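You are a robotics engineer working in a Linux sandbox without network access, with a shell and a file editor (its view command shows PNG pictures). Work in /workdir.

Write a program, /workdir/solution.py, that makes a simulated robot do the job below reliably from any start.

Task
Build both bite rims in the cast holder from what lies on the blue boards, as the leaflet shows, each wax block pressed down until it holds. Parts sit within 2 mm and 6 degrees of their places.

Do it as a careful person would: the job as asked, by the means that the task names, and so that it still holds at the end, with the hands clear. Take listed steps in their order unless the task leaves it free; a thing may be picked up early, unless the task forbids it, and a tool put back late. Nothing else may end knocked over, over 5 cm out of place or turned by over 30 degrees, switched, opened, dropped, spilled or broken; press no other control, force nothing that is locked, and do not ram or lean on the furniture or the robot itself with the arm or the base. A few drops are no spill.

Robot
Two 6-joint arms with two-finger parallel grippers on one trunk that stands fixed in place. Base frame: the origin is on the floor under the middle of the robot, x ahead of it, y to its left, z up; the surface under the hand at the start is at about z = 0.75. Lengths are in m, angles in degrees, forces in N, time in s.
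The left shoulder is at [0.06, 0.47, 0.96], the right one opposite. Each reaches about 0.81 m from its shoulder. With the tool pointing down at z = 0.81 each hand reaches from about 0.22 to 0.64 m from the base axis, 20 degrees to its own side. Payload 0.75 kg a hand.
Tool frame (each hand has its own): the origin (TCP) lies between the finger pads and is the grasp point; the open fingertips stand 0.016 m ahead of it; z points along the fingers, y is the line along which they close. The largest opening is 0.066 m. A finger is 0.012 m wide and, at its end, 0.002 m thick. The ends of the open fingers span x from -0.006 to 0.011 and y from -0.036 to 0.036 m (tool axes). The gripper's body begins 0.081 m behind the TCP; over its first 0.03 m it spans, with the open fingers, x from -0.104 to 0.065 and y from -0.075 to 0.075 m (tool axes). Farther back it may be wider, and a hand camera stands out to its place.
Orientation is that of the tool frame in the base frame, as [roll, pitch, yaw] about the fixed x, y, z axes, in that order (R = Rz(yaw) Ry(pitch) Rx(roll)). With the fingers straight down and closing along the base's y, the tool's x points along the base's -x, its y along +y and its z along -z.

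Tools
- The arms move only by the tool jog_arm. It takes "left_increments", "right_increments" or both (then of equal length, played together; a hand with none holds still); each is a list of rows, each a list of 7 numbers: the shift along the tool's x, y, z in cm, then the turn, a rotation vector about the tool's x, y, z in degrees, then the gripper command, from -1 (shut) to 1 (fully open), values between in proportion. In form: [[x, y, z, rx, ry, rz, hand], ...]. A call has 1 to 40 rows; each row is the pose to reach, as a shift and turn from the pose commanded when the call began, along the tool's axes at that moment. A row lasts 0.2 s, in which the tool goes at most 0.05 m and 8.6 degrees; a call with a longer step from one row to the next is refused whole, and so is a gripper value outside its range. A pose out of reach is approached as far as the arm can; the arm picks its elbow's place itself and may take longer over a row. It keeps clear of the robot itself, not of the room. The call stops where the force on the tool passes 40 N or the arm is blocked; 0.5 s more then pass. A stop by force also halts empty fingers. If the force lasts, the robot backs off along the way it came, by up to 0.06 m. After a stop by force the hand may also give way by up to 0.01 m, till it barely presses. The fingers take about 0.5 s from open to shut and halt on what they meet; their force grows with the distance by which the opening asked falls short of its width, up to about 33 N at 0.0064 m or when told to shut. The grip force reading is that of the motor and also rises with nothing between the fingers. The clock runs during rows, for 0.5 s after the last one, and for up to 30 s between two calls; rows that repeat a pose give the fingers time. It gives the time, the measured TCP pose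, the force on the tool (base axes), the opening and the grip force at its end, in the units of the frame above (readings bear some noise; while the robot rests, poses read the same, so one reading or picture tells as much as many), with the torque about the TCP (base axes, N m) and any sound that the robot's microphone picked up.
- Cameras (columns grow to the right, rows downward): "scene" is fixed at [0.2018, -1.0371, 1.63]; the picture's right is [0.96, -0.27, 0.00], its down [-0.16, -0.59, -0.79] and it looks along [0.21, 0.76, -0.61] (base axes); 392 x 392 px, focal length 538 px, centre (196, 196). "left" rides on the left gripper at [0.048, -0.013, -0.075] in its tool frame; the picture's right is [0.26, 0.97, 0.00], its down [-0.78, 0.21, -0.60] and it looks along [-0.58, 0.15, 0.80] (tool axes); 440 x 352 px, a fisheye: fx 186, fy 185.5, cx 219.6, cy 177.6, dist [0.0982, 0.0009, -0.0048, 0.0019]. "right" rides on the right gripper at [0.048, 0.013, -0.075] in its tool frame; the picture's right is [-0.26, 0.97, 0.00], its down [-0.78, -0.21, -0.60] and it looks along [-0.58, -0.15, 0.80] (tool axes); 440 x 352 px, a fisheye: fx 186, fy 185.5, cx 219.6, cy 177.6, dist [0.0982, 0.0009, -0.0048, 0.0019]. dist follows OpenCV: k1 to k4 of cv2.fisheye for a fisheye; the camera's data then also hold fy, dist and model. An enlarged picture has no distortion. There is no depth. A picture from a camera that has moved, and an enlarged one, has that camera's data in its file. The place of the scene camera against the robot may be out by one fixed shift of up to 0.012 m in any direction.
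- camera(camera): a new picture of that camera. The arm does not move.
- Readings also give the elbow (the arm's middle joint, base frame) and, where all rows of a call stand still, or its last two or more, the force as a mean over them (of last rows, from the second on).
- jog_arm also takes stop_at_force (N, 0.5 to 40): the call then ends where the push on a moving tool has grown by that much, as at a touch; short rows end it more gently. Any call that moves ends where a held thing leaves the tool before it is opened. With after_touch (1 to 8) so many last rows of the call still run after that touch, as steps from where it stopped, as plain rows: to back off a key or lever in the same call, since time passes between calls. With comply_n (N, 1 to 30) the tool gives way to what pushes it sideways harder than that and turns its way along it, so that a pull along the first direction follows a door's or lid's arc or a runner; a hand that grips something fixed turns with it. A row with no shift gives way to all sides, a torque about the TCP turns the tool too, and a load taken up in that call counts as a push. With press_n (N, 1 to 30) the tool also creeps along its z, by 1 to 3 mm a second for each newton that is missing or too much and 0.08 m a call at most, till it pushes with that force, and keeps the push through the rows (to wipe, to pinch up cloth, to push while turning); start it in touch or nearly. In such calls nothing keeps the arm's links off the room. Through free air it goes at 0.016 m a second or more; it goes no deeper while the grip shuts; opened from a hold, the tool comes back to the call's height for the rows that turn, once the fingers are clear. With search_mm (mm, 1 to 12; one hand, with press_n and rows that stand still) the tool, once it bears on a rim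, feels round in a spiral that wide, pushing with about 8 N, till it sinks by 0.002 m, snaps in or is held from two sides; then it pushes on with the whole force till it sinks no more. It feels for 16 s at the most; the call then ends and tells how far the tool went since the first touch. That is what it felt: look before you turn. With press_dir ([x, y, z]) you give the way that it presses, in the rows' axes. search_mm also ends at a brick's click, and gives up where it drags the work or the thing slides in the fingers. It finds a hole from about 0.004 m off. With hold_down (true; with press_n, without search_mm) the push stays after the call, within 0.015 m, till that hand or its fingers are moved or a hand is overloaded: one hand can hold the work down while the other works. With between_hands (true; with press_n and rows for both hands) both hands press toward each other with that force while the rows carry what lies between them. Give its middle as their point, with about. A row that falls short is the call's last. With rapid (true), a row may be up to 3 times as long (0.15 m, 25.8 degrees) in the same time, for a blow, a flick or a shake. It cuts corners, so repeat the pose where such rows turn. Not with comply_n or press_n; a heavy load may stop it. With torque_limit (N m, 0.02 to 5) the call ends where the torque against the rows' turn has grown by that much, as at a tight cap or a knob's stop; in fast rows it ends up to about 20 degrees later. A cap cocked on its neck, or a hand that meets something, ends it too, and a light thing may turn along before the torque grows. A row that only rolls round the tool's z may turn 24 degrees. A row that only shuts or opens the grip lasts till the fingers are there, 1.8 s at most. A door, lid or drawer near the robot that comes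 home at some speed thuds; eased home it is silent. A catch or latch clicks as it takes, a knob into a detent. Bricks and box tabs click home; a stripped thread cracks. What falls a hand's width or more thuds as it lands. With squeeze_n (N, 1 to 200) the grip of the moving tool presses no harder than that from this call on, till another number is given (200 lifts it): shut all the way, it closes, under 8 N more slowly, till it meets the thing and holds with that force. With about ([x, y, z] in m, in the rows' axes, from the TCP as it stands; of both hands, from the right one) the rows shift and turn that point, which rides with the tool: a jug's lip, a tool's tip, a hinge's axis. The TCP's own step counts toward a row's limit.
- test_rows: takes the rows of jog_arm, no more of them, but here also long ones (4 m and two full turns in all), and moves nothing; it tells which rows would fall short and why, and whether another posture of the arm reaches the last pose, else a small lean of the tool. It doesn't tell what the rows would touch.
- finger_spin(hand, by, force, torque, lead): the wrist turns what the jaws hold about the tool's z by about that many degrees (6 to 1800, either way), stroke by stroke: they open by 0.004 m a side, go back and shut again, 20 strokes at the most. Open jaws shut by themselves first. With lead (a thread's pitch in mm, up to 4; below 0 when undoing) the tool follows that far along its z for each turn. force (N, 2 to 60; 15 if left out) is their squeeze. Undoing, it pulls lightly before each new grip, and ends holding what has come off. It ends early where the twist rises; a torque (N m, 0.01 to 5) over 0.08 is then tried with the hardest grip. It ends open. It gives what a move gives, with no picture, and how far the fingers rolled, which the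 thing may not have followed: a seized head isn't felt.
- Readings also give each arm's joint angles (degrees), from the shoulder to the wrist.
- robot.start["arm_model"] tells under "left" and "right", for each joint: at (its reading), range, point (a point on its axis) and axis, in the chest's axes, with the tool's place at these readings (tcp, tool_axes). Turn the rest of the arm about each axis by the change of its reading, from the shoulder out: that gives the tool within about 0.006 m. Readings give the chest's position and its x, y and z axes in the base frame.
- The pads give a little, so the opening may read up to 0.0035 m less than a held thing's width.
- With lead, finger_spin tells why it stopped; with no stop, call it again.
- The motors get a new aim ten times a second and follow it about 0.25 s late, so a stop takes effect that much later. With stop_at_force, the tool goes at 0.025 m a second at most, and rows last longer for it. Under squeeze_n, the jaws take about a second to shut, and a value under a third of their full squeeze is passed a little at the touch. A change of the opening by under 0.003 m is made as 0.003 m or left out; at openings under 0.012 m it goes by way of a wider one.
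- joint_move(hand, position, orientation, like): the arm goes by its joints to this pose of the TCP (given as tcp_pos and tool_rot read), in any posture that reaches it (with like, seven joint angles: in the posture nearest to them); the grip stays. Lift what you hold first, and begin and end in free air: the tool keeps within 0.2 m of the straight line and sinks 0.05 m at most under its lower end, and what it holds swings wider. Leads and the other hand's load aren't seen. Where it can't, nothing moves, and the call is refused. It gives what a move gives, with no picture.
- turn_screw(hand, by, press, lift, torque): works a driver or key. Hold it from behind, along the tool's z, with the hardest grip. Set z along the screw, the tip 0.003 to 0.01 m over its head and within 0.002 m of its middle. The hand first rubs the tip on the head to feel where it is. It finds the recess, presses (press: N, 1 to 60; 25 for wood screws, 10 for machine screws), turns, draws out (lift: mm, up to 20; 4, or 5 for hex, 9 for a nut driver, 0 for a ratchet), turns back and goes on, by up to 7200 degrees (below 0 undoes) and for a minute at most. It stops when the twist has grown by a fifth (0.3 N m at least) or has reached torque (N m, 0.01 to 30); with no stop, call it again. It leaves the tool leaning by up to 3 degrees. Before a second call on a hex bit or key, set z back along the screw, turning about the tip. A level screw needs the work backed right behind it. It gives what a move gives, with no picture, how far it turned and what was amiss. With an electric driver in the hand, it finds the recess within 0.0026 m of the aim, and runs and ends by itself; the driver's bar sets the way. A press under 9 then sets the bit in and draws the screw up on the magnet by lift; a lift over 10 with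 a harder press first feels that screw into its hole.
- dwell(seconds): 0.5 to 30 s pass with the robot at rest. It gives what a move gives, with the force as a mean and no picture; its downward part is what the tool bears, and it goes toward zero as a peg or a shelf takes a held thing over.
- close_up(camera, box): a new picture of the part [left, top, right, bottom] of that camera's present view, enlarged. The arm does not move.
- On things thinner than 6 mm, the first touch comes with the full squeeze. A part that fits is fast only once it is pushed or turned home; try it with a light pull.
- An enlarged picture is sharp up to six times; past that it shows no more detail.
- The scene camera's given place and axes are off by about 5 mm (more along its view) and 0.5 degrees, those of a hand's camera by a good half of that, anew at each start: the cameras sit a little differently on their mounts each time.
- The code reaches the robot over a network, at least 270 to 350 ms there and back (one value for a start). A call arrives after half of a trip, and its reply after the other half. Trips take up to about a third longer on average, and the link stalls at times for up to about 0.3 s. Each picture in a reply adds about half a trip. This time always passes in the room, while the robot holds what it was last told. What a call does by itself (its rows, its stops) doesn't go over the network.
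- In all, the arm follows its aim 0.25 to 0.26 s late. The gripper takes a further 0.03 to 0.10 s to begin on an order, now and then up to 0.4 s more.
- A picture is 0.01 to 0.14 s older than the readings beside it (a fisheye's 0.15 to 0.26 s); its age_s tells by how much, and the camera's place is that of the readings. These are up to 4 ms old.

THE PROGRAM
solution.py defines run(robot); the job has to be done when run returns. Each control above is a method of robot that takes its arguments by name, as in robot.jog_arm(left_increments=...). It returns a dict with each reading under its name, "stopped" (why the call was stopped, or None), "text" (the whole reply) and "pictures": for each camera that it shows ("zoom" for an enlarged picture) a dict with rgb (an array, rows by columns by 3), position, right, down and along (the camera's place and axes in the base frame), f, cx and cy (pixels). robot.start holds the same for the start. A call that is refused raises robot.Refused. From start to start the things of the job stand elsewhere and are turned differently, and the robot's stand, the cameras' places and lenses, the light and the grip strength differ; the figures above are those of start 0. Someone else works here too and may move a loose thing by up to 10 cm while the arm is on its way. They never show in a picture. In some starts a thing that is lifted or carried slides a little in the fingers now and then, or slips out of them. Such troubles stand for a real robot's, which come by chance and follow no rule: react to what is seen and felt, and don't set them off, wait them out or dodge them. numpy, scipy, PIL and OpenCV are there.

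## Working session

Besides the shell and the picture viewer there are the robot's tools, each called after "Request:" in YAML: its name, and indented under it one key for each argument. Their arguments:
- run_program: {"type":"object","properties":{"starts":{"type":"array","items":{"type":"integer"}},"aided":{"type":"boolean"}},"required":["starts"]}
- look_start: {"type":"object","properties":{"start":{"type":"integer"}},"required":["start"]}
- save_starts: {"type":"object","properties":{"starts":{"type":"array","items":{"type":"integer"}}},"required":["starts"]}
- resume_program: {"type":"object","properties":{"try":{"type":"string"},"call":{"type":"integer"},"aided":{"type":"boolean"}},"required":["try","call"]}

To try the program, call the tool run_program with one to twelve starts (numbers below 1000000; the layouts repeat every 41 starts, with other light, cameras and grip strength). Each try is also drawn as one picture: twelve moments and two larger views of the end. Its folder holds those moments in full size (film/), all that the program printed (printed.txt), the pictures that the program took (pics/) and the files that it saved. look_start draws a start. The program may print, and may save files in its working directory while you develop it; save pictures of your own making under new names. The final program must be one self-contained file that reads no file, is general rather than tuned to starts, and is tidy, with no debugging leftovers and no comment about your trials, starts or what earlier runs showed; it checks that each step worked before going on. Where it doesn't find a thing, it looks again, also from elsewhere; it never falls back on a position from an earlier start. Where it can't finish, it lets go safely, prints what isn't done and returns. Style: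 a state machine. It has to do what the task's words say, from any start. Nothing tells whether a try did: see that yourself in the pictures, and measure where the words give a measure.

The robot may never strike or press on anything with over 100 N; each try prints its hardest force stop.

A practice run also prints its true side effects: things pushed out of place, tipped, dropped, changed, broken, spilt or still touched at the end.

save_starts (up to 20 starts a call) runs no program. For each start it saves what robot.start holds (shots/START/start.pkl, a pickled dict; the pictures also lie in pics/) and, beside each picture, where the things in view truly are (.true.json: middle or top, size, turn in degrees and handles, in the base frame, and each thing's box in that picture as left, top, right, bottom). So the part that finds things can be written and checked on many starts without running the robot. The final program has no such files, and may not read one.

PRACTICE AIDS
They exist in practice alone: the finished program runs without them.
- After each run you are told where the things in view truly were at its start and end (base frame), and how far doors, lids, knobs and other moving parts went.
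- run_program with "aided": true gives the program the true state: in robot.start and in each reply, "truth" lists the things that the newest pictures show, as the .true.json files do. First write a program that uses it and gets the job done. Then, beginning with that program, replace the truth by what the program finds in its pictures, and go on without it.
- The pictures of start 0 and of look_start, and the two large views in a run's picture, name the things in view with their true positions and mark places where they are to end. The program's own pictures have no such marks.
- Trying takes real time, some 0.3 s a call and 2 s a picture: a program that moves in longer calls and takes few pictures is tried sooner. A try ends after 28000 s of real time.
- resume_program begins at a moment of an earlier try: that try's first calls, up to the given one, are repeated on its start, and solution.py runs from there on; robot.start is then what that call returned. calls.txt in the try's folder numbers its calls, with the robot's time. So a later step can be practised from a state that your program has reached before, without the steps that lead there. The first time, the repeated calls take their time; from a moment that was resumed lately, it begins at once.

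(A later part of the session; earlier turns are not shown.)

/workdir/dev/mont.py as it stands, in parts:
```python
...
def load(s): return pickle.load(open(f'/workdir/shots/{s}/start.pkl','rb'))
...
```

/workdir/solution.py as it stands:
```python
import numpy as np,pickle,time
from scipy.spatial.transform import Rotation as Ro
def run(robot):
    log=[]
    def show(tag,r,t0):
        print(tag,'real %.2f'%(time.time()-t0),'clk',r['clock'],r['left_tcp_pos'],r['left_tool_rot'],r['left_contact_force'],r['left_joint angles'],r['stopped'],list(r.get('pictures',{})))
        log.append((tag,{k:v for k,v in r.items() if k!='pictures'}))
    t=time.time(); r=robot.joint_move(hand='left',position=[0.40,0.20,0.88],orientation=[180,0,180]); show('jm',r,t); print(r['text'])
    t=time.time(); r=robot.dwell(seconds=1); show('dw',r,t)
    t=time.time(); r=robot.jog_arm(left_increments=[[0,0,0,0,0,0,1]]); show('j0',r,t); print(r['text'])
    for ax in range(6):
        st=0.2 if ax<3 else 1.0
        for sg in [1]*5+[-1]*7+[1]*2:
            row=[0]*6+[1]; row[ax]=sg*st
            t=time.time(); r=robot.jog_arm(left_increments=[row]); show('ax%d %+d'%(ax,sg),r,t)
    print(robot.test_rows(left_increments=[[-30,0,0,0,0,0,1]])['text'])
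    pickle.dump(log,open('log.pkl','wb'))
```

```bash
cd /workdir; cat runs/005*/printed.txt; ls runs/005*/pics | wc -l
```

```text
jm real 1.05 clk 1.2 [0.3984, 0.2007, 0.8782] [179.7, -0.5, 179.9] [1.6, -0.7, 4.5] [38.5, 22.1, 0.0, 95.2, 0.1, 63.4, 38.2] None []
clock: 1.2
left_tcp_pos: [0.3984, 0.2007, 0.8782]
left_tool_rot: [179.7, -0.5, 179.9]
left_contact_force: [1.6, -0.7, 4.5]
left_moment: [0.24, 0.2, -0.11]
left_grip_width: 0.0661
left_gripper_force: 0.1
left_joint angles: [38.5, 22.1, 0.0, 95.2, 0.1, 63.4, 38.2]
left_elbow: [0.192, 0.365, 1.2161]
right_tcp_pos: [0.3509, -0.0176, 0.9589]
right_tool_rot: [-179.1, -0.6, -179.7]
right_contact_force: [6.1, 10.7, 4.0]
right_moment: [-0.34, 0.11, 0.01]
right_grip_width: 0.0661
right_gripper_force: 0.0
right_joint angles: [57.2, 41.1, 0.0, 46.7, 0.0, 93.3, 56.9]
right_elbow: [0.1909, -0.2661, 1.1469]
chest position: [0.0001, 0.0, 0.96]
chest axes: [[1.0, 0.0, 0.0], [0.0, 1.0, 0.0], [0.0, 0.0, 1.0]]
dw real 1.16 clk 3.0 [0.3983, 0.2008, 0.8772] [179.7, -0.5, 179.9] [0.7, -0.3, 5.5] [38.5, 22.2, 0.0, 95.3, 0.1, 63.2, 38.2] None []
j0 real 0.76 clk 4.1 [0.3982, 0.2009, 0.8769] [179.7, -0.6, 179.9] [0.6, -0.7, 3.7] [38.5, 22.2, 0.0, 95.4, 0.1, 63.2, 38.2] None []
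clock: 4.1
left_tcp_pos: [0.3982, 0.2009, 0.8769]
left_tool_rot: [179.7, -0.6, 179.9]
left_contact_force: [0.6, -0.7, 3.7]
left_mean force: [0.07, -0.49, 4.23]
left_moment: [0.23, 0.19, -0.01]
left_grip_width: 0.0661
left_gripper_force: 0.0
left_joint angles: [38.5, 22.2, 0.0, 95.4, 0.1, 63.2, 38.2]
left_elbow: [0.192, 0.365, 1.2151]
right_tcp_pos: [0.3509, -0.0177, 0.9586]
right_tool_rot: [-179.1, -0.6, -179.7]
right_contact_force: [3.8, 7.2, 3.7]
right_mean force: [5.09, 7.45, 2.93]
right_moment: [-0.24, 0.09, -0.02]
right_grip_width: 0.0661
right_gripper_force: 0.0
right_joint angles: [57.2, 41.1, 0.0, 46.7, 0.0, 93.3, 56.9]
right_elbow: [0.1909, -0.2661, 1.1469]
left joints allow a turn about the tool's z of: [210.0, -130.0]
chest position: [0.0001, 0.0, 0.96]
chest axes: [[1.0, 0.0, 0.0], [0.0, 1.0, 0.0], [0.0, 0.0, 1.0]]
ax0 +1 real 1.06 clk 5.1 [0.3971, 0.2017, 0.8756] [179.6, -0.7, 180.0] [3.3, -1.6, 2.6] [38.5, 22.2, 0.0, 95.6, 0.1, 63.1, 38.3] None []
ax0 +1 real 1.33 clk 6.1 [0.3961, 0.2023, 0.8744] [179.5, -0.8, -179.9] [4.3, -2.7, 3.5] [38.5, 22.2, 0.0, 95.9, 0.1, 62.9, 38.5] None []
ax0 +1 real 0.84 clk 7.2 [0.393, 0.2029, 0.872] [179.2, -1.1, -179.9] [7.1, -4.1, 0.1] [38.7, 22.2, 0.0, 96.5, 0.1, 62.8, 38.7] None []
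ax0 +1 real 0.85 clk 8.2 [0.391, 0.2029, 0.8704] [179.1, -1.2, -179.9] [7.1, -5.9, -0.9] [38.9, 22.2, 0.0, 96.8, 0.1, 62.6, 38.8] None []
ax0 +1 real 0.89 clk 9.2 [0.3885, 0.2034, 0.8684] [178.9, -1.5, -179.9] [10.4, -7.4, -1.8] [39.0, 22.1, 0.0, 97.3, 0.1, 62.4, 39.0] None []
ax0 -1 real 0.87 clk 10.3 [0.3884, 0.2034, 0.8684] [178.9, -1.4, -179.9] [2.9, -2.1, -3.3] [39.0, 22.1, 0.0, 97.3, 0.1, 62.4, 39.0] None []
ax0 -1 real 1.65 clk 11.3 [0.3885, 0.2032, 0.8686] [179.0, -1.4, -179.9] [-1.5, 1.1, -3.2] [39.0, 22.1, 0.0, 97.3, 0.1, 62.4, 39.0] None []
ax0 -1 real 0.89 clk 12.3 [0.3908, 0.2022, 0.8703] [179.2, -1.1, 180.0] [-5.5, 4.2, -2.8] [38.9, 22.1, 0.0, 96.9, 0.1, 62.4, 38.8] None []
ax0 -1 real 0.80 clk 13.4 [0.3932, 0.2017, 0.8725] [179.4, -0.9, 180.0] [-8.4, 5.3, -0.6] [38.8, 22.1, 0.0, 96.4, 0.1, 62.6, 38.6] None []
ax0 -1 real 0.89 clk 14.4 [0.396, 0.201, 0.8741] [179.5, -0.7, 180.0] [-9.8, 6.6, 0.2] [38.6, 22.2, 0.0, 95.8, 0.1, 62.9, 38.5] None []
ax0 -1 real 1.17 clk 15.4 [0.397, 0.2012, 0.8748] [179.5, -0.7, 180.0] [-9.2, 7.1, -0.2] [38.5, 22.3, 0.0, 95.6, 0.1, 63.0, 38.4] None []
ax0 -1 real 1.50 clk 16.5 [0.3993, 0.2018, 0.8744] [179.5, -0.7, 180.0] [-9.1, 7.1, 0.0] [38.3, 22.6, 0.0, 95.2, 0.1, 63.1, 38.2] None []
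ax0 +1 real 1.23 clk 17.5 [0.3994, 0.2017, 0.8744] [179.5, -0.7, 180.0] [-4.6, 3.7, 0.4] [38.3, 22.6, 0.0, 95.2, 0.1, 63.1, 38.2] None []
ax0 +1 real 0.94 clk 18.5 [0.3992, 0.2019, 0.8742] [179.5, -0.8, -179.9] [5.2, -3.0, 1.6] [38.3, 22.6, 0.0, 95.3, 0.1, 63.1, 38.3] None []
ax1 +1 real 0.89 clk 19.6 [0.3971, 0.2034, 0.8718] [179.3, -1.1, -179.9] [6.4, -4.5, 0.6] [38.3, 22.6, 0.0, 95.7, 0.1, 63.0, 38.3] None []
ax1 +1 real 1.01 clk 20.6 [0.3971, 0.2041, 0.8714] [179.2, -1.1, -180.0] [6.5, -6.2, 0.2] [38.2, 22.6, 0.0, 95.8, 0.1, 63.0, 38.1] None []
ax1 +1 real 1.45 clk 21.6 [0.3967, 0.2067, 0.8697] [179.1, -1.3, 180.0] [8.1, -6.7, -1.2] [38.0, 22.6, 0.0, 96.2, 0.1, 62.8, 37.9] None []
ax1 +1 real 0.98 clk 22.7 [0.397, 0.2081, 0.869] [179.1, -1.4, 180.0] [9.2, -8.2, -1.8] [37.8, 22.6, 0.0, 96.4, 0.1, 62.7, 37.7] None []
ax1 +1 real 0.96 clk 23.7 [0.3966, 0.2105, 0.8673] [179.0, -1.5, 180.0] [10.2, -8.9, -2.7] [37.6, 22.6, 0.0, 96.8, 0.1, 62.5, 37.4] None []
ax1 -1 real 0.90 clk 24.8 [0.3966, 0.2106, 0.8674] [179.0, -1.5, 180.0] [5.7, -4.3, -2.3] [37.6, 22.5, 0.0, 96.8, 0.1, 62.5, 37.4] None []
ax1 -1 real 0.85 clk 25.8 [0.3965, 0.2105, 0.8676] [179.0, -1.5, -179.8] [0.5, 0.6, -4.1] [37.6, 22.5, 0.0, 96.8, 0.1, 62.5, 37.6] None []
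ax1 -1 real 1.41 clk 26.8 [0.3967, 0.2092, 0.8685] [179.1, -1.4, -179.8] [-2.9, 3.2, -4.8] [37.7, 22.5, 0.0, 96.7, 0.1, 62.5, 37.8] None []
ax1 -1 real 0.86 clk 27.9 [0.3973, 0.207, 0.8701] [179.2, -1.2, -179.8] [-3.7, 3.2, -2.5] [37.9, 22.5, 0.0, 96.3, 0.1, 62.6, 38.0] None []
ax1 -1 real 0.86 clk 28.9 [0.3971, 0.2042, 0.8719] [179.3, -1.0, -179.9] [-5.0, 6.0, -2.7] [38.2, 22.5, 0.0, 96.0, 0.1, 62.8, 38.2] None []
ax1 -1 real 0.76 clk 29.9 [0.397, 0.2028, 0.8726] [179.4, -0.9, -179.8] [-6.3, 6.4, -1.0] [38.4, 22.5, 0.0, 95.7, 0.1, 62.9, 38.4] None []
ax1 -1 real 1.05 clk 31.0 [0.3972, 0.1996, 0.8745] [179.5, -0.8, -179.9] [-7.8, 6.6, 0.0] [38.7, 22.6, 0.0, 95.3, 0.1, 63.1, 38.6] None []
ax1 +1 real 1.44 clk 32.0 [0.3973, 0.1995, 0.8744] [179.5, -0.8, -179.9] [-4.0, 1.5, 0.6] [38.7, 22.6, 0.0, 95.3, 0.1, 63.1, 38.6] None []
ax1 +1 real 1.10 clk 33.0 [0.3973, 0.1996, 0.8744] [179.5, -0.8, -180.0] [1.6, -1.4, 0.7] [38.7, 22.6, 0.0, 95.3, 0.1, 63.1, 38.5] None []
ax2 +1 real 1.20 clk 34.1 [0.3976, 0.1995, 0.8743] [179.6, -0.7, 180.0] [2.0, -3.0, 4.0] [38.6, 22.6, 0.0, 95.3, 0.2, 63.0, 38.5] None []
ax2 +1 real 1.24 clk 35.1 [0.3973, 0.1999, 0.8726] [179.6, -0.6, 180.0] [0.7, -0.9, 3.4] [38.6, 22.6, 0.0, 95.6, 0.2, 62.6, 38.5] None []
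ax2 +1 real 1.06 clk 36.3 [0.3977, 0.1997, 0.8721] [179.7, -0.5, 180.0] [1.2, -1.6, 4.4] [38.6, 22.6, 0.0, 95.7, 0.2, 62.3, 38.5] None []
ax2 +1 real 1.58 clk 37.3 [0.398, 0.1994, 0.8699] [179.8, -0.5, 180.0] [0.2, -1.5, 4.8] [38.6, 22.9, 0.0, 95.7, 0.2, 61.9, 38.5] None []
ax2 +1 real 1.19 clk 38.3 [0.3977, 0.2, 0.8675] [179.7, -0.5, 180.0] [0.8, -1.3, 5.4] [38.6, 23.0, 0.0, 96.0, 0.2, 61.5, 38.5] None []
ax2 -1 real 0.92 clk 39.4 [0.3977, 0.1998, 0.8668] [179.7, -0.6, 180.0] [-0.8, -0.5, 1.2] [38.6, 23.1, 0.0, 96.0, 0.2, 61.5, 38.5] None []
ax2 -1 real 0.97 clk 40.4 [0.397, 0.2004, 0.8666] [179.6, -0.7, -180.0] [-1.2, 0.9, -0.3] [38.6, 23.1, 0.0, 96.0, 0.2, 61.7, 38.5] None []
ax2 -1 real 0.84 clk 41.4 [0.3963, 0.2011, 0.8669] [179.4, -1.0, 180.0] [-1.1, -0.5, -2.2] [38.6, 23.1, 0.0, 96.0, 0.2, 62.0, 38.4] None []
ax2 -1 real 1.64 clk 42.5 [0.3951, 0.202, 0.867] [179.1, -1.3, -180.0] [-2.8, 3.0, -3.9] [38.6, 23.1, 0.0, 96.0, 0.2, 62.4, 38.4] None []
ax2 -1 real 1.07 clk 43.5 [0.395, 0.2023, 0.8675] [179.0, -1.4, -180.0] [-3.2, 2.0, -4.6] [38.6, 23.1, 0.0, 95.9, 0.2, 62.8, 38.4] None []
ax2 -1 real 1.08 clk 44.5 [0.3946, 0.2026, 0.8678] [178.9, -1.6, -180.0] [-0.2, 1.7, -6.0] [38.6, 23.1, 0.0, 95.8, 0.2, 63.1, 38.4] None []
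ax2 -1 real 1.23 clk 45.6 [0.3945, 0.2026, 0.8686] [178.8, -1.7, -180.0] [0.0, -0.7, -6.8] [38.6, 23.1, 0.0, 95.6, 0.2, 63.4, 38.4] None []
ax2 +1 real 1.14 clk 46.6 [0.3946, 0.2025, 0.8689] [178.8, -1.7, -180.0] [2.5, -2.5, -3.1] [38.6, 23.1, 0.0, 95.6, 0.2, 63.4, 38.4] None []
ax2 +1 real 1.37 clk 47.6 [0.3952, 0.2022, 0.8693] [179.0, -1.5, 180.0] [4.5, -4.9, -2.4] [38.6, 23.0, 0.0, 95.6, 0.2, 63.2, 38.4] None []
ax3 +1 real 0.92 clk 48.7 [0.3966, 0.2008, 0.8693] [179.4, -1.2, 179.9] [8.2, -8.6, -0.8] [38.5, 23.0, 0.0, 95.6, 0.4, 62.7, 38.1] None []
ax3 +1 real 1.30 clk 49.7 [0.3965, 0.2009, 0.8672] [-179.6, -1.5, 179.8] [12.5, -9.2, -2.3] [38.1, 23.0, 0.0, 96.2, 1.5, 61.8, 37.1] None []
ax3 +1 real 0.99 clk 50.8 [0.3967, 0.2016, 0.867] [-178.5, -1.3, 179.8] [11.2, -9.0, -2.5] [37.7, 22.5, 0.0, 97.0, 2.3, 60.7, 36.3] None []
ax3 +1 real 0.90 clk 51.8 [0.3967, 0.2015, 0.8675] [-177.3, -1.5, 179.8] [10.0, -9.6, -2.5] [37.2, 22.2, 0.0, 97.5, 3.5, 60.0, 35.2] None []
ax3 +1 real 1.49 clk 52.8 [0.3961, 0.2011, 0.8669] [-176.4, -1.3, 179.7] [10.5, -8.9, -3.4] [37.0, 21.8, 0.0, 98.2, 4.3, 59.0, 34.5] None []
ax3 -1 real 1.10 clk 53.9 [0.3956, 0.2028, 0.8674] [-176.9, -1.6, -179.9] [-2.8, 1.6, -5.1] [36.9, 21.8, 0.0, 98.1, 4.1, 59.5, 35.0] None []
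ax3 -1 real 1.09 clk 54.9 [0.3968, 0.2039, 0.8693] [-177.7, -1.3, -179.9] [-4.8, 3.4, -3.8] [37.1, 21.8, 0.0, 97.7, 3.0, 60.2, 35.7] None []
ax3 -1 real 1.10 clk 55.9 [0.3971, 0.2034, 0.8728] [-178.6, -1.1, -179.7] [-7.6, 6.0, -0.9] [37.5, 21.8, 0.0, 96.9, 2.1, 61.3, 36.7] None []
ax3 -1 real 1.32 clk 57.0 [0.3973, 0.2039, 0.8739] [-179.4, -0.8, -179.7] [-9.0, 7.3, -1.0] [37.8, 21.8, 0.0, 96.6, 1.2, 61.9, 37.5] None []
ax3 -1 real 1.43 clk 58.0 [0.3968, 0.2027, 0.8742] [179.5, -0.8, 180.0] [-9.5, 7.4, -0.4] [38.4, 22.2, 0.0, 95.9, 0.1, 62.8, 38.3] None []
ax3 -1 real 1.27 clk 59.2 [0.3973, 0.2028, 0.8743] [178.6, -0.6, 180.0] [-8.5, 6.7, -0.1] [38.7, 22.5, 0.0, 95.4, -0.8, 63.5, 39.0] None []
ax3 -1 real 1.13 clk 60.3 [0.3974, 0.2032, 0.8738] [177.7, -0.6, -179.7] [-8.8, 7.2, -0.6] [39.0, 22.9, 0.0, 94.9, -1.5, 64.2, 39.9] None []
ax3 +1 real 0.93 clk 61.3 [0.3966, 0.2015, 0.8739] [178.2, -1.0, 180.0] [-1.1, 0.1, 2.3] [38.9, 22.9, 0.0, 94.8, -0.8, 64.2, 39.3] None []
ax3 +1 real 1.06 clk 62.3 [0.3972, 0.2008, 0.8719] [179.1, -0.9, 179.9] [6.0, -4.6, 1.1] [38.7, 22.9, 0.0, 95.3, -0.1, 63.1, 38.6] None []
ax4 +1 real 1.32 clk 63.4 [0.3968, 0.2015, 0.8716] [179.3, -1.4, 179.8] [-1.2, 1.3, -1.2] [38.4, 22.9, 0.0, 95.3, 0.4, 63.4, 38.0] None []
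ax4 +1 real 0.94 clk 64.4 [0.396, 0.2015, 0.8742] [179.3, -2.4, 179.7] [-9.4, 6.7, -0.3] [38.2, 23.0, 0.0, 94.6, 1.1, 64.7, 37.3] None []
ax4 +1 real 1.04 clk 65.4 [0.396, 0.2014, 0.8744] [179.4, -3.3, -179.9] [-9.3, 6.9, -0.2] [37.9, 23.5, 0.0, 93.9, 1.7, 65.7, 37.2] None []
ax4 +1 real 1.02 clk 66.5 [0.3958, 0.2013, 0.8747] [179.3, -4.4, 180.0] [-10.7, 6.9, -0.7] [37.7, 23.9, 0.0, 93.1, 2.4, 66.9, 36.6] None []
ax4 +1 real 0.83 clk 67.5 [0.3968, 0.2017, 0.8743] [179.4, -5.3, 179.9] [-9.6, 6.3, -0.8] [37.3, 24.5, 0.0, 92.2, 2.9, 67.9, 35.9] None []
ax4 -1 real 1.27 clk 68.5 [0.398, 0.2016, 0.8741] [179.4, -5.0, 179.8] [1.4, -1.6, 1.6] [37.3, 24.6, 0.0, 92.2, 2.8, 67.6, 35.9] None []
ax4 -1 real 0.81 clk 69.6 [0.3986, 0.2024, 0.8715] [179.2, -4.4, -180.0] [7.1, -3.4, 1.0] [37.4, 24.5, 0.0, 92.7, 2.2, 66.8, 36.3] None []
ax4 -1 real 0.74 clk 70.6 [0.3985, 0.2033, 0.8669] [179.0, -3.6, -179.8] [11.7, -8.6, -2.6] [37.6, 24.5, 0.0, 93.7, 1.6, 65.3, 37.0] None []
ax4 -1 real 0.86 clk 71.7 [0.3985, 0.2034, 0.8665] [179.1, -2.7, -179.8] [12.1, -8.2, -2.8] [37.8, 24.1, 0.0, 94.5, 1.1, 64.2, 37.4] None []
ax4 -1 real 0.84 clk 72.7 [0.3976, 0.2033, 0.8668] [178.8, -2.0, -179.7] [11.1, -9.0, -2.2] [38.2, 23.7, 0.0, 95.0, 0.4, 63.6, 38.3] None []
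ax4 -1 real 1.23 clk 73.7 [0.3983, 0.2032, 0.8666] [179.1, -0.7, -179.8] [12.2, -8.6, -3.1] [38.4, 23.2, 0.0, 95.9, -0.3, 62.0, 38.7] None []
ax4 -1 real 0.79 clk 74.8 [0.3977, 0.2025, 0.8665] [178.8, 0.1, -179.8] [11.2, -8.7, -3.0] [38.9, 22.9, 0.0, 96.5, -1.2, 61.4, 39.6] None []
ax4 +1 real 0.92 clk 75.8 [0.3958, 0.2024, 0.8666] [178.8, -0.3, -179.9] [0.6, -0.9, -5.6] [38.9, 22.9, 0.0, 96.5, -0.8, 61.7, 39.3] None []
ax4 +1 real 0.66 clk 76.8 [0.3944, 0.2025, 0.8682] [179.1, -1.2, 180.0] [-2.8, 1.8, -4.0] [38.6, 22.9, 0.0, 96.1, 0.0, 62.5, 38.6] None []
ax5 +1 real 0.79 clk 77.8 [0.3955, 0.2028, 0.8699] [178.9, -1.2, 179.1] [-3.8, 2.7, -3.0] [38.6, 22.8, 0.0, 95.8, -0.1, 63.0, 37.7] None []
ax5 +1 real 1.22 clk 78.9 [0.3958, 0.2025, 0.8701] [179.0, -1.2, 178.1] [2.9, -2.9, -0.5] [38.6, 22.8, 0.0, 95.7, -0.1, 63.0, 36.7] None []
ax5 +1 real 0.82 clk 79.9 [0.3962, 0.2024, 0.8703] [179.1, -1.1, 177.2] [4.8, -4.4, -0.5] [38.6, 22.8, 0.0, 95.7, -0.1, 62.8, 35.8] None []
ax5 +1 real 0.86 clk 81.0 [0.3956, 0.2024, 0.8705] [179.1, -1.3, 176.2] [-3.4, 2.9, -3.7] [38.6, 22.8, 0.0, 95.7, 0.0, 63.1, 34.7] None []
ax5 +1 real 0.86 clk 82.0 [0.3963, 0.202, 0.8707] [179.2, -1.1, 175.1] [2.4, -2.2, -0.5] [38.6, 22.8, 0.0, 95.7, 0.0, 62.9, 33.6] None []
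ax5 -1 real 1.04 clk 83.0 [0.3966, 0.2023, 0.8708] [179.1, -1.0, 176.1] [2.3, -0.9, -0.8] [38.6, 22.8, 0.0, 95.7, -0.1, 62.9, 34.7] None []
ax5 -1 real 1.30 clk 84.1 [0.396, 0.2023, 0.8709] [179.1, -1.2, 176.8] [-4.6, 3.5, -2.4] [38.6, 22.8, 0.0, 95.7, 0.0, 63.1, 35.3] None []
ax5 -1 real 0.94 clk 85.1 [0.3962, 0.2026, 0.8709] [179.0, -1.1, 177.8] [0.8, -1.0, -1.5] [38.6, 22.8, 0.0, 95.7, -0.1, 63.1, 36.3] None []
ax5 -1 real 0.95 clk 86.1 [0.3965, 0.2018, 0.871] [179.2, -1.1, 178.7] [-1.8, 0.9, -1.2] [38.6, 22.8, 0.0, 95.7, 0.0, 63.0, 37.2] None []
ax5 -1 real 0.98 clk 87.2 [0.3968, 0.2022, 0.8711] [179.1, -1.0, 179.7] [2.8, -1.1, -1.1] [38.6, 22.8, 0.0, 95.6, -0.1, 63.0, 38.3] None []
ax5 -1 real 1.26 clk 88.2 [0.3962, 0.2022, 0.8712] [179.0, -1.1, -179.6] [-4.4, 3.3, -2.5] [38.6, 22.8, 0.0, 95.6, 0.0, 63.1, 38.9] None []
ax5 -1 real 1.65 clk 89.2 [0.3964, 0.2024, 0.8713] [178.9, -1.0, -177.9] [-2.8, 2.5, -1.5] [38.6, 22.8, 0.0, 95.6, -0.1, 63.1, 40.7] None []
ax5 +1 real 1.43 clk 90.4 [0.3958, 0.2017, 0.8713] [179.2, -1.2, -179.1] [-2.7, 1.2, -1.2] [38.6, 22.8, 0.0, 95.6, 0.2, 63.1, 39.3] None []
ax5 +1 real 1.30 clk 91.4 [0.3965, 0.2022, 0.8716] [179.0, -1.1, -179.9] [1.4, -0.8, -0.5] [38.6, 22.8, 0.0, 95.6, 0.0, 63.1, 38.6] None []
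left hand would fall short: row 1 (row 1: the arm is stretched; short by 0.111 m and 0.0 degrees; no clear posture reaches the last pose from here)
6
```

```bash
cd /workdir; mkdir -p src; cat > dev/kin0.py <<'E'
import numpy as np
from scipy.spatial.transform import Rotation as Ro
def rot(ax,a):
    v=np.zeros(3); v[ax]=a; return Ro.from_rotvec(v).as_matrix()
def pose(p,R):
    T=np.eye(4);T[:3,:3]=R;T[:3,3]=p;return T
def rpy(e): return Ro.from_euler('xyz',e,degrees=True).as_matrix()
def fk(side,q):
    s=-1 if side=='left' else 1
    q=np.radians(q)
    p=np.array([0.06,-s*0.47,0.96]);R=rot(2,s*q[0])@rot(1,q[1]);p=p+R@[0.06,0,0.3]
    R=R@rot(1,q[2]);p=p+R@[0,0,0.3];R=R@rot(2,-s*q[3]*-1 if False else q[3])@rot(1,q[4])@rot(2,s*q[5]);p=p+R@[0,0,0.2]
    return pose(p,R)
def ik(side,T):
    s=-1 if side=='left' else 1
    w=T[:3,3]-0.2*T[:3,2]-[0.06,-s*0.47,0.96]
    az=np.arctan2(w[1],w[0]);r=np.hypot(w[0],w[1]);d=np.linalg.norm(w);a=np.hypot(.06,.3);b=.3;o=np.arctan2(.06,.3)
    e=np.arccos(np.clip((d*d-a*a-b*b)/(2*a*b),-1,1))
    q2=np.arctan2(r,w[2])-np.arctan2(b*np.sin(e),a+b*np.cos(e))-o;q3=e+o
    M=(rot(2,az)@rot(1,q2+q3)).T@T[:3,:3]
    q5=np.arccos(M[2,2]);q4=np.arctan2(M[1,2],M[0,2]);q6=np.arctan2(M[2,1],-M[2,0])
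    return np.degrees([s*az,q2,q3,q4,q5,s*q6])
E
python3 - <<'E'
import sys; sys.path.insert(0,'dev')
from kin0 import *
import pickle
np.set_printoptions(precision=2,suppress=True,linewidth=200)
L=pickle.load(open('runs/005_start2/log.pkl','rb'))
for s in (0,1,5):
  d=pickle.load(open(f'shots/{s}/start.pkl','rb'))
  for side in ('left','right'):
    T=pose(d[side+'_tcp_pos'],rpy(d[side+'_tool_rot']));print(ik(side,T),d[side+'_joint angles'])
Tc=pose([.4,.2,.88],rpy([180,0,180]))
for tag,r in L:
    if tag.startswith('ax'):
        ax=int(tag[2]);sg=int(tag[4:]);v=np.zeros(6);v[ax]=sg*(0.002 if ax<3 else np.radians(1))
        Tc=Tc@pose(v[:3],Ro.from_rotvec(v[3:]).as_matrix())
    T=pose(r['left_tcp_pos'],rpy(r['left_tool_rot']))
    qm=ik('left',T);qc=ik('left',Tc)
    if not tag.startswith(('ax5','ax1')): print(tag,qm,qc-qm,np.abs(qm-np.delete(r['left_joint angles'],2)).max().round(2))
E
```

```text
[52.15 17.25 71.97  0.04 91.64 51.94] [52.1, 17.3, 0.0, 71.9, 0.0, 91.7, 51.9]
[25.68 11.24 88.1  -0.06 81.47 25.48] [25.7, 11.4, 0.0, 88.0, -0.1, 81.5, 25.5]
[49.81  3.72 82.9  -0.14 94.29 49.62] [49.8, 3.8, 0.0, 82.9, 0.2, 94.2, 49.6]
[54.6  28.5  68.08 -0.14 84.31 54.41] [54.6, 28.6, 0.0, 68.0, -0.1, 84.4, 54.3]
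[60.01 11.16 73.05 -0.03 96.73 59.81] [60.0, 11.2, 0.0, 73.0, 0.0, 96.7, 59.8]
[52.97 20.91 73.34 -0.03 86.61 52.77] [52.9, 21.0, 0.0, 73.3, 0.0, 86.6, 52.7]
jm [38.48 21.97 95.32 -0.08 63.28 38.34] [-0.02 -0.21 -0.05  0.08 -0.32  0.12] 0.18
dw [38.48 22.04 95.43 -0.08 63.11 38.34] [-0.02 -0.27 -0.16  0.08 -0.15  0.12] 0.18
j0 [38.45 22.09 95.42 -0.15 63.15 38.27] [ 0.01 -0.32 -0.14  0.15 -0.19  0.18] 0.25
ax0 +1 [38.46 22.05 95.75 -0.14 62.99 38.39] [ 0.16 -0.55 -0.05  0.14 -0.19  0.22] 0.24
ax0 +1 [38.49 22.05 96.02 -0.12 62.87 38.53] [ 0.3  -0.81  0.1   0.12 -0.23  0.26] 0.22
ax0 +1 [38.7  22.05 96.55 -0.07 62.76 38.76] [ 0.25 -1.07 -0.01  0.07 -0.28  0.19] 0.17
ax0 +1 [38.88 22.02 96.95 -0.06 62.53 38.94] [ 0.24 -1.3   0.01  0.06 -0.21  0.18] 0.18
ax0 +1 [39.02 22.04 97.36 -0.1  62.46 39.05] [ 0.27 -1.58  0.01  0.1  -0.3   0.24] 0.2
ax0 -1 [39.06 21.98 97.45 -0.03 62.35 39.13] [ 0.06 -1.26 -0.49  0.03 -0.03 -0.01] 0.15
ax0 -1 [39.03 21.96 97.44 -0.12 62.31 39.06] [-0.08 -0.98 -0.9   0.12  0.16 -0.11] 0.22
ax0 -1 [38.96 21.99 97.01 -0.08 62.35 38.91] [-0.17 -0.75 -0.89  0.08  0.28 -0.13] 0.18
ax0 -1 [38.8  21.99 96.53 -0.11 62.56 38.74] [-0.18 -0.49 -0.83  0.11  0.24 -0.12] 0.21
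ax0 -1 [38.66 22.15 95.91 -0.05 62.79 38.63] [-0.21 -0.39 -0.64  0.05  0.17 -0.18] 0.15
ax0 -1 [38.56 22.2  95.69 -0.05 62.97 38.53] [-0.27 -0.17 -0.84  0.05  0.15 -0.24] 0.15
ax0 -1 [38.31 22.47 95.32 -0.05 63.06 38.28] [-0.18 -0.18 -0.91  0.05  0.23 -0.15] 0.15
ax0 +1 [38.31 22.5  95.29 -0.05 63.08 38.28] [-0.02 -0.47 -0.44  0.05  0.05  0.01] 0.15
ax0 +1 [38.27 22.51 95.3  -0.12 63.12 38.32] [ 0.18 -0.75 -0.03  0.12 -0.16  0.14] 0.22
ax2 +1 [38.65 22.46 95.36 -0.14 62.97 38.58] [-0.19 -0.53  0.06  0.14 -0.33 -0.12] 0.34
ax2 +1 [38.66 22.49 95.69 -0.07 62.54 38.62] [-0.2  -0.38 -0.12  0.07 -0.22 -0.17] 0.27
ax2 +1 [38.64 22.52 95.74 -0.09 62.32 38.6 ] [-0.18 -0.24 -0.02  0.09 -0.32 -0.14] 0.29
ax2 +1 [38.61 22.75 95.84 -0.18 61.93 38.52] [-0.15 -0.29  0.02  0.18 -0.25 -0.07] 0.38
ax2 +1 [38.61 22.91 96.11 -0.09 61.56 38.56] [-0.15 -0.26 -0.11  0.09 -0.2  -0.11] 0.29
ax2 -1 [38.6  23.03 96.05 -0.16 61.57 38.52] [-0.15 -0.57 -0.19  0.16  0.11 -0.07] 0.36
ax2 -1 [38.6  22.98 96.18 -0.14 61.64 38.53] [-0.15 -0.7  -0.46  0.14  0.36 -0.08] 0.34
ax2 -1 [38.57 23.   96.09 -0.17 62.07 38.48] [-0.12 -0.89 -0.51  0.17  0.25 -0.03] 0.37
ax2 -1 [38.6  22.99 96.09 -0.12 62.5  38.53] [-0.15 -1.06 -0.66  0.12  0.14 -0.08] 0.32
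ax2 -1 [38.59 22.98 96.   -0.1  62.74 38.53] [-0.13 -1.22 -0.72  0.1   0.22 -0.07] 0.3
ax2 -1 [38.57 23.   95.9  -0.15 63.03 38.48] [-0.11 -1.41 -0.78  0.15  0.25 -0.03] 0.35
ax2 -1 [38.58 23.   95.74 -0.14 63.34 38.5 ] [-0.13 -1.57 -0.77  0.14  0.27 -0.05] 0.34
ax2 +1 [38.58 23.   95.68 -0.14 63.4  38.5 ] [-0.13 -1.4  -0.56  0.14 -0.12 -0.05] 0.34
ax2 +1 [38.55 22.9  95.74 -0.17 63.15 38.46] [-0.1  -1.14 -0.46  0.17 -0.19 -0.  ] 0.37
ax3 +1 [38.52 22.94 95.66 -0.31 62.71 38.27] [-0.43 -1.54  0.2  -0.58 -0.59 -0.59] 0.71
ax3 +1 [38.08 22.9  96.2  -1.4  61.85 37.21] [-0.35 -1.84  0.25 -0.4  -0.56 -0.33] 2.9
ax3 +1 [37.64 22.4  97.08 -2.27 60.66 36.34] [-0.28 -1.69 -0.05 -0.47 -0.2  -0.3 ] 4.57
ax3 +1 [37.15 22.05 97.57 -3.53 59.99 35.23] [-0.17 -1.67  0.04 -0.17 -0.34 -0.05] 7.03
ax3 +1 [36.96 21.69 98.33 -4.28 58.93 34.53] [-0.35 -1.63 -0.15 -0.41 -0.08 -0.24] 8.58
ax3 -1 [36.92 21.7  98.2  -3.99 59.57 35.06] [ 0.06 -1.32 -0.59  0.29  0.08  0.11] 8.09
ax3 -1 [37.09 21.7  97.75 -3.02 60.23 35.73] [ 0.26 -0.98 -0.72  0.28  0.23  0.31] 6.02
ax3 -1 [37.51 21.67 97.   -2.03 61.36 36.85] [ 0.21 -0.62 -0.55  0.23 -0.07  0.02] 4.13
ax3 -1 [37.82 21.69 96.71 -1.1  61.86 37.61] [ 0.27 -0.29 -0.85  0.2   0.26  0.07] 2.3
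ax3 -1 [38.39 22.12 95.95 -0.12 62.87 38.33] [ 0.07 -0.36 -0.68  0.12  0.09  0.12] 0.22
ax3 -1 [38.72 22.4  95.47  0.8  63.47 39.08] [ 0.09 -0.27 -0.79  0.07  0.35  0.12] 1.6
ax3 -1 [38.99 22.76 95.02  1.56 64.15 39.98] [ 0.18 -0.25 -0.93  0.16  0.53 -0.06] 3.06
ax3 +1 [38.94 22.81 94.89  0.86 64.2  39.31] [-0.12 -0.68 -0.21  0.01 -0.39 -0.11] 1.66
ax3 +1 [38.67 22.76 95.4   0.16 63.11 38.63] [-0.21 -1.   -0.12 -0.16 -0.14 -0.18] 0.26
ax4 +1 [38.42 22.82 95.37 -0.35 63.34 38.04] [-0.25 -0.6  -0.84 -0.33  0.69 -0.18] 0.75
ax4 +1 [38.2  22.96 94.61 -1.02 64.76 37.43] [-0.31 -0.26 -0.83 -0.34  0.35 -0.13] 2.12
ax4 +1 [37.91 23.34 93.97 -1.71 65.67 37.25] [-0.3  -0.16 -0.95 -0.29  0.52 -0.49] 3.41
ax4 +1 [37.67 23.86 93.09 -2.32 66.97 36.67] [-0.34 -0.2  -0.83 -0.31  0.3  -0.41] 4.72
ax4 +1 [37.28 24.4  92.34 -2.94 67.87 35.93] [-0.21 -0.24 -0.84 -0.3   0.49 -0.17] 5.84
ax4 -1 [37.28 24.44 92.29 -2.74 67.64 35.91] [ 0.06 -0.78 -0.03  0.11 -0.37  0.34] 5.54
ax4 -1 [37.38 24.44 92.83 -2.21 66.74 36.4 ] [ 0.23 -1.26  0.2   0.21 -0.55  0.36] 4.41
ax4 -1 [37.58 24.42 93.81 -1.56 65.24 37.05] [ 0.31 -1.72 -0.03  0.2  -0.13  0.25] 3.16
ax4 -1 [37.78 23.98 94.59 -1.06 64.12 37.48] [ 0.39 -1.76 -0.06  0.37 -0.08  0.39] 2.16
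ax4 -1 [38.17 23.63 95.09 -0.34 63.59 38.29] [ 0.29 -1.87  0.18  0.34 -0.63  0.16] 0.74
ax4 -1 [38.38 23.04 96.08  0.3  61.98 38.72] [ 0.36 -1.74 -0.06  0.41 -0.09  0.35] 0.6
ax4 -1 [38.85 22.8  96.51  1.13 61.37 39.6 ] [ 0.19 -1.94  0.25  0.31 -0.54  0.12] 2.33
ax4 +1 [38.9  22.74 96.59  0.85 61.66 39.4 ] [-0.16 -1.43 -0.58 -0.14  0.23 -0.33] 1.65
ax4 +1 [38.64 22.69 96.32 -0.05 62.49 38.6 ] [-0.18 -0.93 -1.04  0.05  0.47 -0.15] 0.22
```

```bash
cd /workdir; cat > dev/lib0.py <<'E'
import numpy as np, pickle, time, cv2
from scipy.spatial.transform import Rotation as Ro
def rot(ax,a):
    c,s=np.cos(np.radians(a)),np.sin(np.radians(a))
    return np.array([[[1,0,0],[0,c,-s],[0,s,c]],[[c,0,s],[0,1,0],[-s,0,c]],[[c,-s,0],[s,c,0],[0,0,1]]][ax],float)
def pose(p=(0,0,0),R=None):
    T=np.eye(4);T[:3,3]=p
    if R is not None:T[:3,:3]=R
    return T
inv=np.linalg.inv
def rpy(e): return Ro.from_euler('xyz',e,degrees=True).as_matrix()
UP=np.array([0.05955,0,0.3]);FORE=0.3;HAND=0.19974
def fk(sh,q):
    R=rot(2,q[0])@rot(1,q[1]);p=sh+R@UP
    R=R@rot(1,q[2]);p=p+R[:,2]*FORE;R=R@rot(2,q[3])@rot(1,q[4])@rot(2,q[5])
    return pose(p+R[:,2]*HAND,R)
def ik(sh,T):
    w=T[:3,3]-HAND*T[:3,2]-sh
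    az=np.degrees(np.arctan2(w[1],w[0]));r=np.hypot(w[0],w[1]);d=np.linalg.norm(w);a=np.linalg.norm(UP);b=FORE;o=np.arctan2(UP[0],UP[2])
    e=np.arccos(np.clip((d*d-a*a-b*b)/(2*a*b),-1,1))
    q2=np.degrees(np.arctan2(r,w[2])-np.arctan2(b*np.sin(e),a+b*np.cos(e))-o);q3=np.degrees(e+o)
    M=(rot(2,az)@rot(1,q2+q3)).T@T[:3,:3]
    return np.array([az,q2,q3,*np.degrees([np.arctan2(M[1,2],M[0,2]),np.arccos(M[2,2]),np.arctan2(M[2,1],-M[2,0])])])
def tool(tip,yaw,pitch=0,roll=0):
    R=rot(2,yaw)@rot(0,180)@rot(1,pitch)@rot(0,roll)
    return pose(np.array(tip)-0.016*R[:,2],R)
LOG=[]
class Arm:
    def __init__(s,robot,side):
        s.robot=robot;s.side=side
        s.sh=np.array(robot.start['arm_model'][side]['point'][1])+robot.start['chest position']
        s.read(robot.start);s.grip=1.0;s.db=np.array([.22,.72,.45,.25,.3,.15])
    def read(s,r):
        s.T=pose(r[s.side+'_tcp_pos'],rpy(r[s.side+'_tool_rot']));s.q=ik(s.sh,s.T);s.r=r
    def sync(s,T):
        r=s.robot.joint_move(hand=s.side,position=list(T[:3,3]),orientation=list(Ro.from_matrix(T[:3,:3]).as_euler('xyz',degrees=True)))
        s.cmd=T;s.qc=ik(s.sh,T);s.read(r)
    def sag(s,q):
        return np.array([0,-.95*(fk(s.sh,q)[:2,3]-s.sh[:2])@[np.cos(np.radians(q[0])),np.sin(np.radians(q[0]))]/.43,-.4,0,0,0])
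    def play(s,qs,grip=None,tag='',**kw):
        gs=[s.grip]*len(qs) if grip is None else (list(grip) if np.ndim(grip) else [grip]*len(qs))
        for i in range(0,len(qs),40):
            rows=[];I=inv(s.cmd)
            for q,g in zip(qs[i:i+40],gs[i:i+40]):
                T=fk(s.sh,q);D=I@T
                rows.append([float(v) for v in (*(100*D[:3,3]),*Ro.from_matrix(D[:3,:3]).as_rotvec(degrees=True),g)])
            t=time.time();q0=s.q;r=s.robot.jog_arm(**{s.side+'_increments':rows},**kw)
            s.cmd=T;s.qc=q;s.grip=g;s.read(r)
            LOG.append(dict(kind='jog',tag=tag,side=s.side,q0=q0,qs=np.array(qs[i:i+40]),q=s.q,T=s.T,r={k:v for k,v in r.items() if k!='pictures'},real=time.time()-t))
            if r['stopped']: print('stopped',tag,r['stopped'])
        return r
    def go(s,T,center=True,tag='',hold=2,speed=1,grip=None):
        q1=ik(s.sh,T) if np.ndim(T)==2 else T;q0=s.q;n=1
        while True:
            qs=[q0+(q1-q0)*k/n for k in range(n+1)];Ts=[fk(s.sh,q) for q in qs]
            ds=[inv(a)@b for a,b in zip(Ts,Ts[1:])]
            if all(np.linalg.norm(d[:3,3])<.03*speed and Ro.from_matrix(d[:3,:3]).magnitude()<np.radians(6) for d in ds):break
            n+=1
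        sg=np.sign(q1-q0)*(abs(q1-q0)>.04)
        cs=[q+s.sag(q)+sg*s.db for q in qs[1:]];cs+=[cs[-1]]*hold
        if center: cs.append(q1+s.sag(q1))
        r=s.play(cs,tag=tag,grip=grip);LOG[-1]['goal']=q1
        return r
    def pic(s,box=None,tag='',cam=None):
        t=time.time();cam=cam or s.side
        r=s.robot.camera(camera=cam) if box is None else s.robot.close_up(camera=cam,box=[int(b) for b in box])
        p=r['pictures'][cam if box is None else 'zoom']
        LOG.append(dict(kind='pic',tag=tag,side=s.side,cam=cam,box=box,pic=p,q=s.q,T=s.T,width=s.r[s.side+'_grip_width'],truth=r.get('truth'),real=time.time()-t))
        return p
def fish_project(p,X):
    d=(np.atleast_2d(X)-p['position'])@np.array([p['right'],p['down'],p['along']]).T
    r=np.hypot(d[:,0],d[:,1]);t=np.arctan2(r,d[:,2]);k=p['dist']
    td=t*(1+k[0]*t**2+k[1]*t**4+k[2]*t**6+k[3]*t**8)
    return np.c_[p['cx']+p['f']*td*d[:,0]/r,p['cy']+p['fy']*td*d[:,1]/r]
def start(robot):
    A={k:Arm(robot,k) for k in ('left','right')}
    for k,y in (('left',.36),('right',-.36)):
        A[k].sync(pose([.33,y,1.0],rpy([180,0,180])))
    return A
def things(robot,name): 
    tr=robot.start['truth']; tr=tr['things'] if isinstance(tr,dict) else tr
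    return [t for t in tr if name in t['name']]
def save(): pickle.dump(LOG,open('log.pkl','wb'))
E
cat > dev/exp2.py <<'E'
def run(robot):
  try:
    A=start(robot);rng=np.random.default_rng(int(robot.start['left_tcp_pos'][0]*1e4))
    h=np.array(things(robot,'holder')[0]['centre'])
    for side in ('left','right'):
        a=A[side];home=a.q.copy();n=0
        while n<7:
            T=tool(h+[*rng.uniform(-.04,.04,2),rng.uniform(.09,.13)],rng.uniform(-180,180),rng.uniform(-25,35))
            q=ik(a.sh,T)
            if q[2]<30 or abs(q[5])>160 or q[4]<20:continue
            n+=1
            a.go(T,center=False,tag='big');a.play([q+a.sag(q)],tag='center')
            p=a.pic(tag='holder')
            uv=fish_project(p,h)[0];uv=np.clip(uv,[130,100],[310,250]);a.pic([uv[0]-110,uv[1]-90,uv[0]+110,uv[1]+90],tag='holder')
            for k in range(3):
                a.go(T,tag='fix')
            a.go(T@pose(rng.normal(0,.002,3)),tag='small')
        a.go(home,tag='big')
  finally: save()
E
cat dev/lib0.py dev/exp2.py > solution.py
```

```text
(no output)
```

Request:
run_program:
  starts: [8,16]
  aided: true

```text
start 8: the program ran to its end; ended at 204 s after 117 calls; force stops 0; side effects: none; picture: runs/006_start8/film.png
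truly, at the start (base frame, m): twin cast holder middle [0.475, 0.018, 0.758], turned -76.0 degrees; mint upper jaw cast middle [0.519, 0.361, 0.767], turned -71.0 degrees; upper baseplate middle [0.456, 0.202, 0.763], turned -90.0 degrees; yellow lower jaw cast middle [0.646, -0.13, 0.766], turned -169.0 degrees; lower baseplate middle [0.499, -0.267, 0.763], turned 16.0 degrees; curved wax block middle [0.369, 0.413, 0.756], turned -166.0 degrees; straight red wax block middle [0.393, 0.296, 0.764], turned 89.0 degrees; straight red wax block middle [0.322, 0.031, 0.756], turned -149.0 degrees; straight pink wax block middle [0.373, 0.006, 0.756], turned 48.0 degrees; straight pink wax block middle [0.327, -0.063, 0.756], turned -45.0 degrees; left bite rim board middle [0.415, 0.25, 0.754], turned -90.0 degrees; brass flame snuffer middle [0.577, 0.192, 0.756], turned -100.0 degrees; green mixing bowl middle [0.63, 0.36, 0.788], turned -90.0 degrees; right bite rim board middle [0.414, -0.2, 0.754], turned -90.0 degrees; plaster mixing spatula middle [0.683, 0.241, 0.755], turned -28.0 degrees; top bench drawer unit drawer middle [0.549, 0.35, 0.636], slid to 0.0 (shut 0.0, open 0.495)
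truly, at the end (base frame, m): twin cast holder middle [0.475, 0.018, 0.758], turned -76.0 degrees; upper baseplate middle [0.456, 0.202, 0.763], turned -90.0 degrees; yellow lower jaw cast middle [0.646, -0.13, 0.766], turned -169.0 degrees; lower baseplate middle [0.499, -0.267, 0.763], turned 16.0 degrees; straight red wax block middle [0.322, 0.031, 0.756], turned -149.0 degrees; straight pink wax block middle [0.373, 0.006, 0.756], turned 48.0 degrees; straight pink wax block middle [0.327, -0.063, 0.756], turned -45.0 degrees; left bite rim board middle [0.415, 0.25, 0.754], turned -90.0 degrees; right bite rim board middle [0.414, -0.2, 0.754], turned -90.0 degrees; green mixing bowl middle [0.63, 0.36, 0.788], turned -90.0 degrees; brass flame snuffer middle [0.577, 0.192, 0.756], turned -100.0 degrees; yellow note middle [0.742, -0.332, 1.027], turned -90.0 degrees; plaster mixing spatula middle [0.683, 0.241, 0.755], turned -28.0 degrees; mint cast with wax rim middle [0.633, -0.537, 0.766], turned -88.0 degrees; beige note middle [0.743, -0.447, 1.012], turned -90.0 degrees; top bench drawer unit drawer middle [0.549, 0.35, 0.636], slid to 0.0 (shut 0.0, open 0.495)
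truly, parts that move: top bench drawer unit drawer slides from 0 (shut) to 495 (open) mm: 0 at the start, 0 to 0 on the way, 0 at the end

start 16: the program ran to its end; ended at 206 s after 118 calls; force stops 0; side effects: none; picture: runs/006_start16/film.png
truly, at the start (base frame, m): twin cast holder middle [0.443, 0.008, 0.758], turned -77.0 degrees; mint upper jaw cast middle [0.385, 0.248, 0.769], turned -73.0 degrees; upper baseplate middle [0.379, 0.434, 0.755], turned 128.0 degrees; yellow lower jaw cast middle [0.301, -0.108, 0.77], turned 162.0 degrees; lower baseplate middle [0.485, -0.264, 0.759], turned -153.0 degrees; curved wax block middle [0.418, 0.153, 0.763], turned 59.0 degrees; straight red wax block middle [0.342, 0.153, 0.764], turned 25.0 degrees; straight red wax block middle [0.289, 0.239, 0.764], turned 94.0 degrees; straight pink wax block middle [0.276, 0.038, 0.756], turned -95.0 degrees; straight pink wax block middle [0.325, 0.007, 0.756], turned 28.0 degrees; green mixing bowl middle [0.58, 0.36, 0.788], turned -90.0 degrees; left bite rim board middle [0.365, 0.25, 0.754], turned -90.0 degrees; brass flame snuffer middle [0.527, 0.192, 0.756], turned -100.0 degrees; kitchen scale tare button middle [0.544, 0.475, 0.769], slid to -0.0 (shut 0.0, open 0.002); right bite rim board middle [0.368, -0.24, 0.754], turned -91.0 degrees; plaster mixing spatula middle [0.633, 0.241, 0.755], turned -28.0 degrees
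truly, at the end (base frame, m): twin cast holder middle [0.443, 0.008, 0.758], turned -77.0 degrees; mint upper jaw cast middle [0.385, 0.248, 0.769], turned -73.0 degrees; upper baseplate middle [0.379, 0.434, 0.755], turned 128.0 degrees; yellow lower jaw cast middle [0.301, -0.108, 0.77], turned 162.0 degrees; lower baseplate middle [0.485, -0.264, 0.759], turned -153.0 degrees; curved wax block middle [0.419, 0.153, 0.763], turned 54.0 degrees; straight red wax block middle [0.342, 0.153, 0.764], turned 25.0 degrees; straight red wax block middle [0.289, 0.239, 0.764], turned 94.0 degrees; straight pink wax block middle [0.276, 0.038, 0.756], turned -95.0 degrees; straight pink wax block middle [0.325, 0.007, 0.756], turned 28.0 degrees; left bite rim board middle [0.365, 0.25, 0.754], turned -90.0 degrees; right bite rim board middle [0.368, -0.24, 0.754], turned -91.0 degrees; green mixing bowl middle [0.58, 0.36, 0.788], turned -90.0 degrees; brass flame snuffer middle [0.527, 0.192, 0.756], turned -100.0 degrees; yellow note middle [0.692, -0.332, 1.027], turned -90.0 degrees; beige note middle [0.693, -0.447, 1.012], turned -90.0 degrees
truly, parts that move: kitchen scale tare button slides from 0 (shut) to 2 (open) mm: -0 at the start, -0 to -0 on the way, -0 at the end
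```

```bash
cd /workdir; ls runs
```

```text
002_start1
003_start2
004_start2
005_start2
006_start16
006_start8
```

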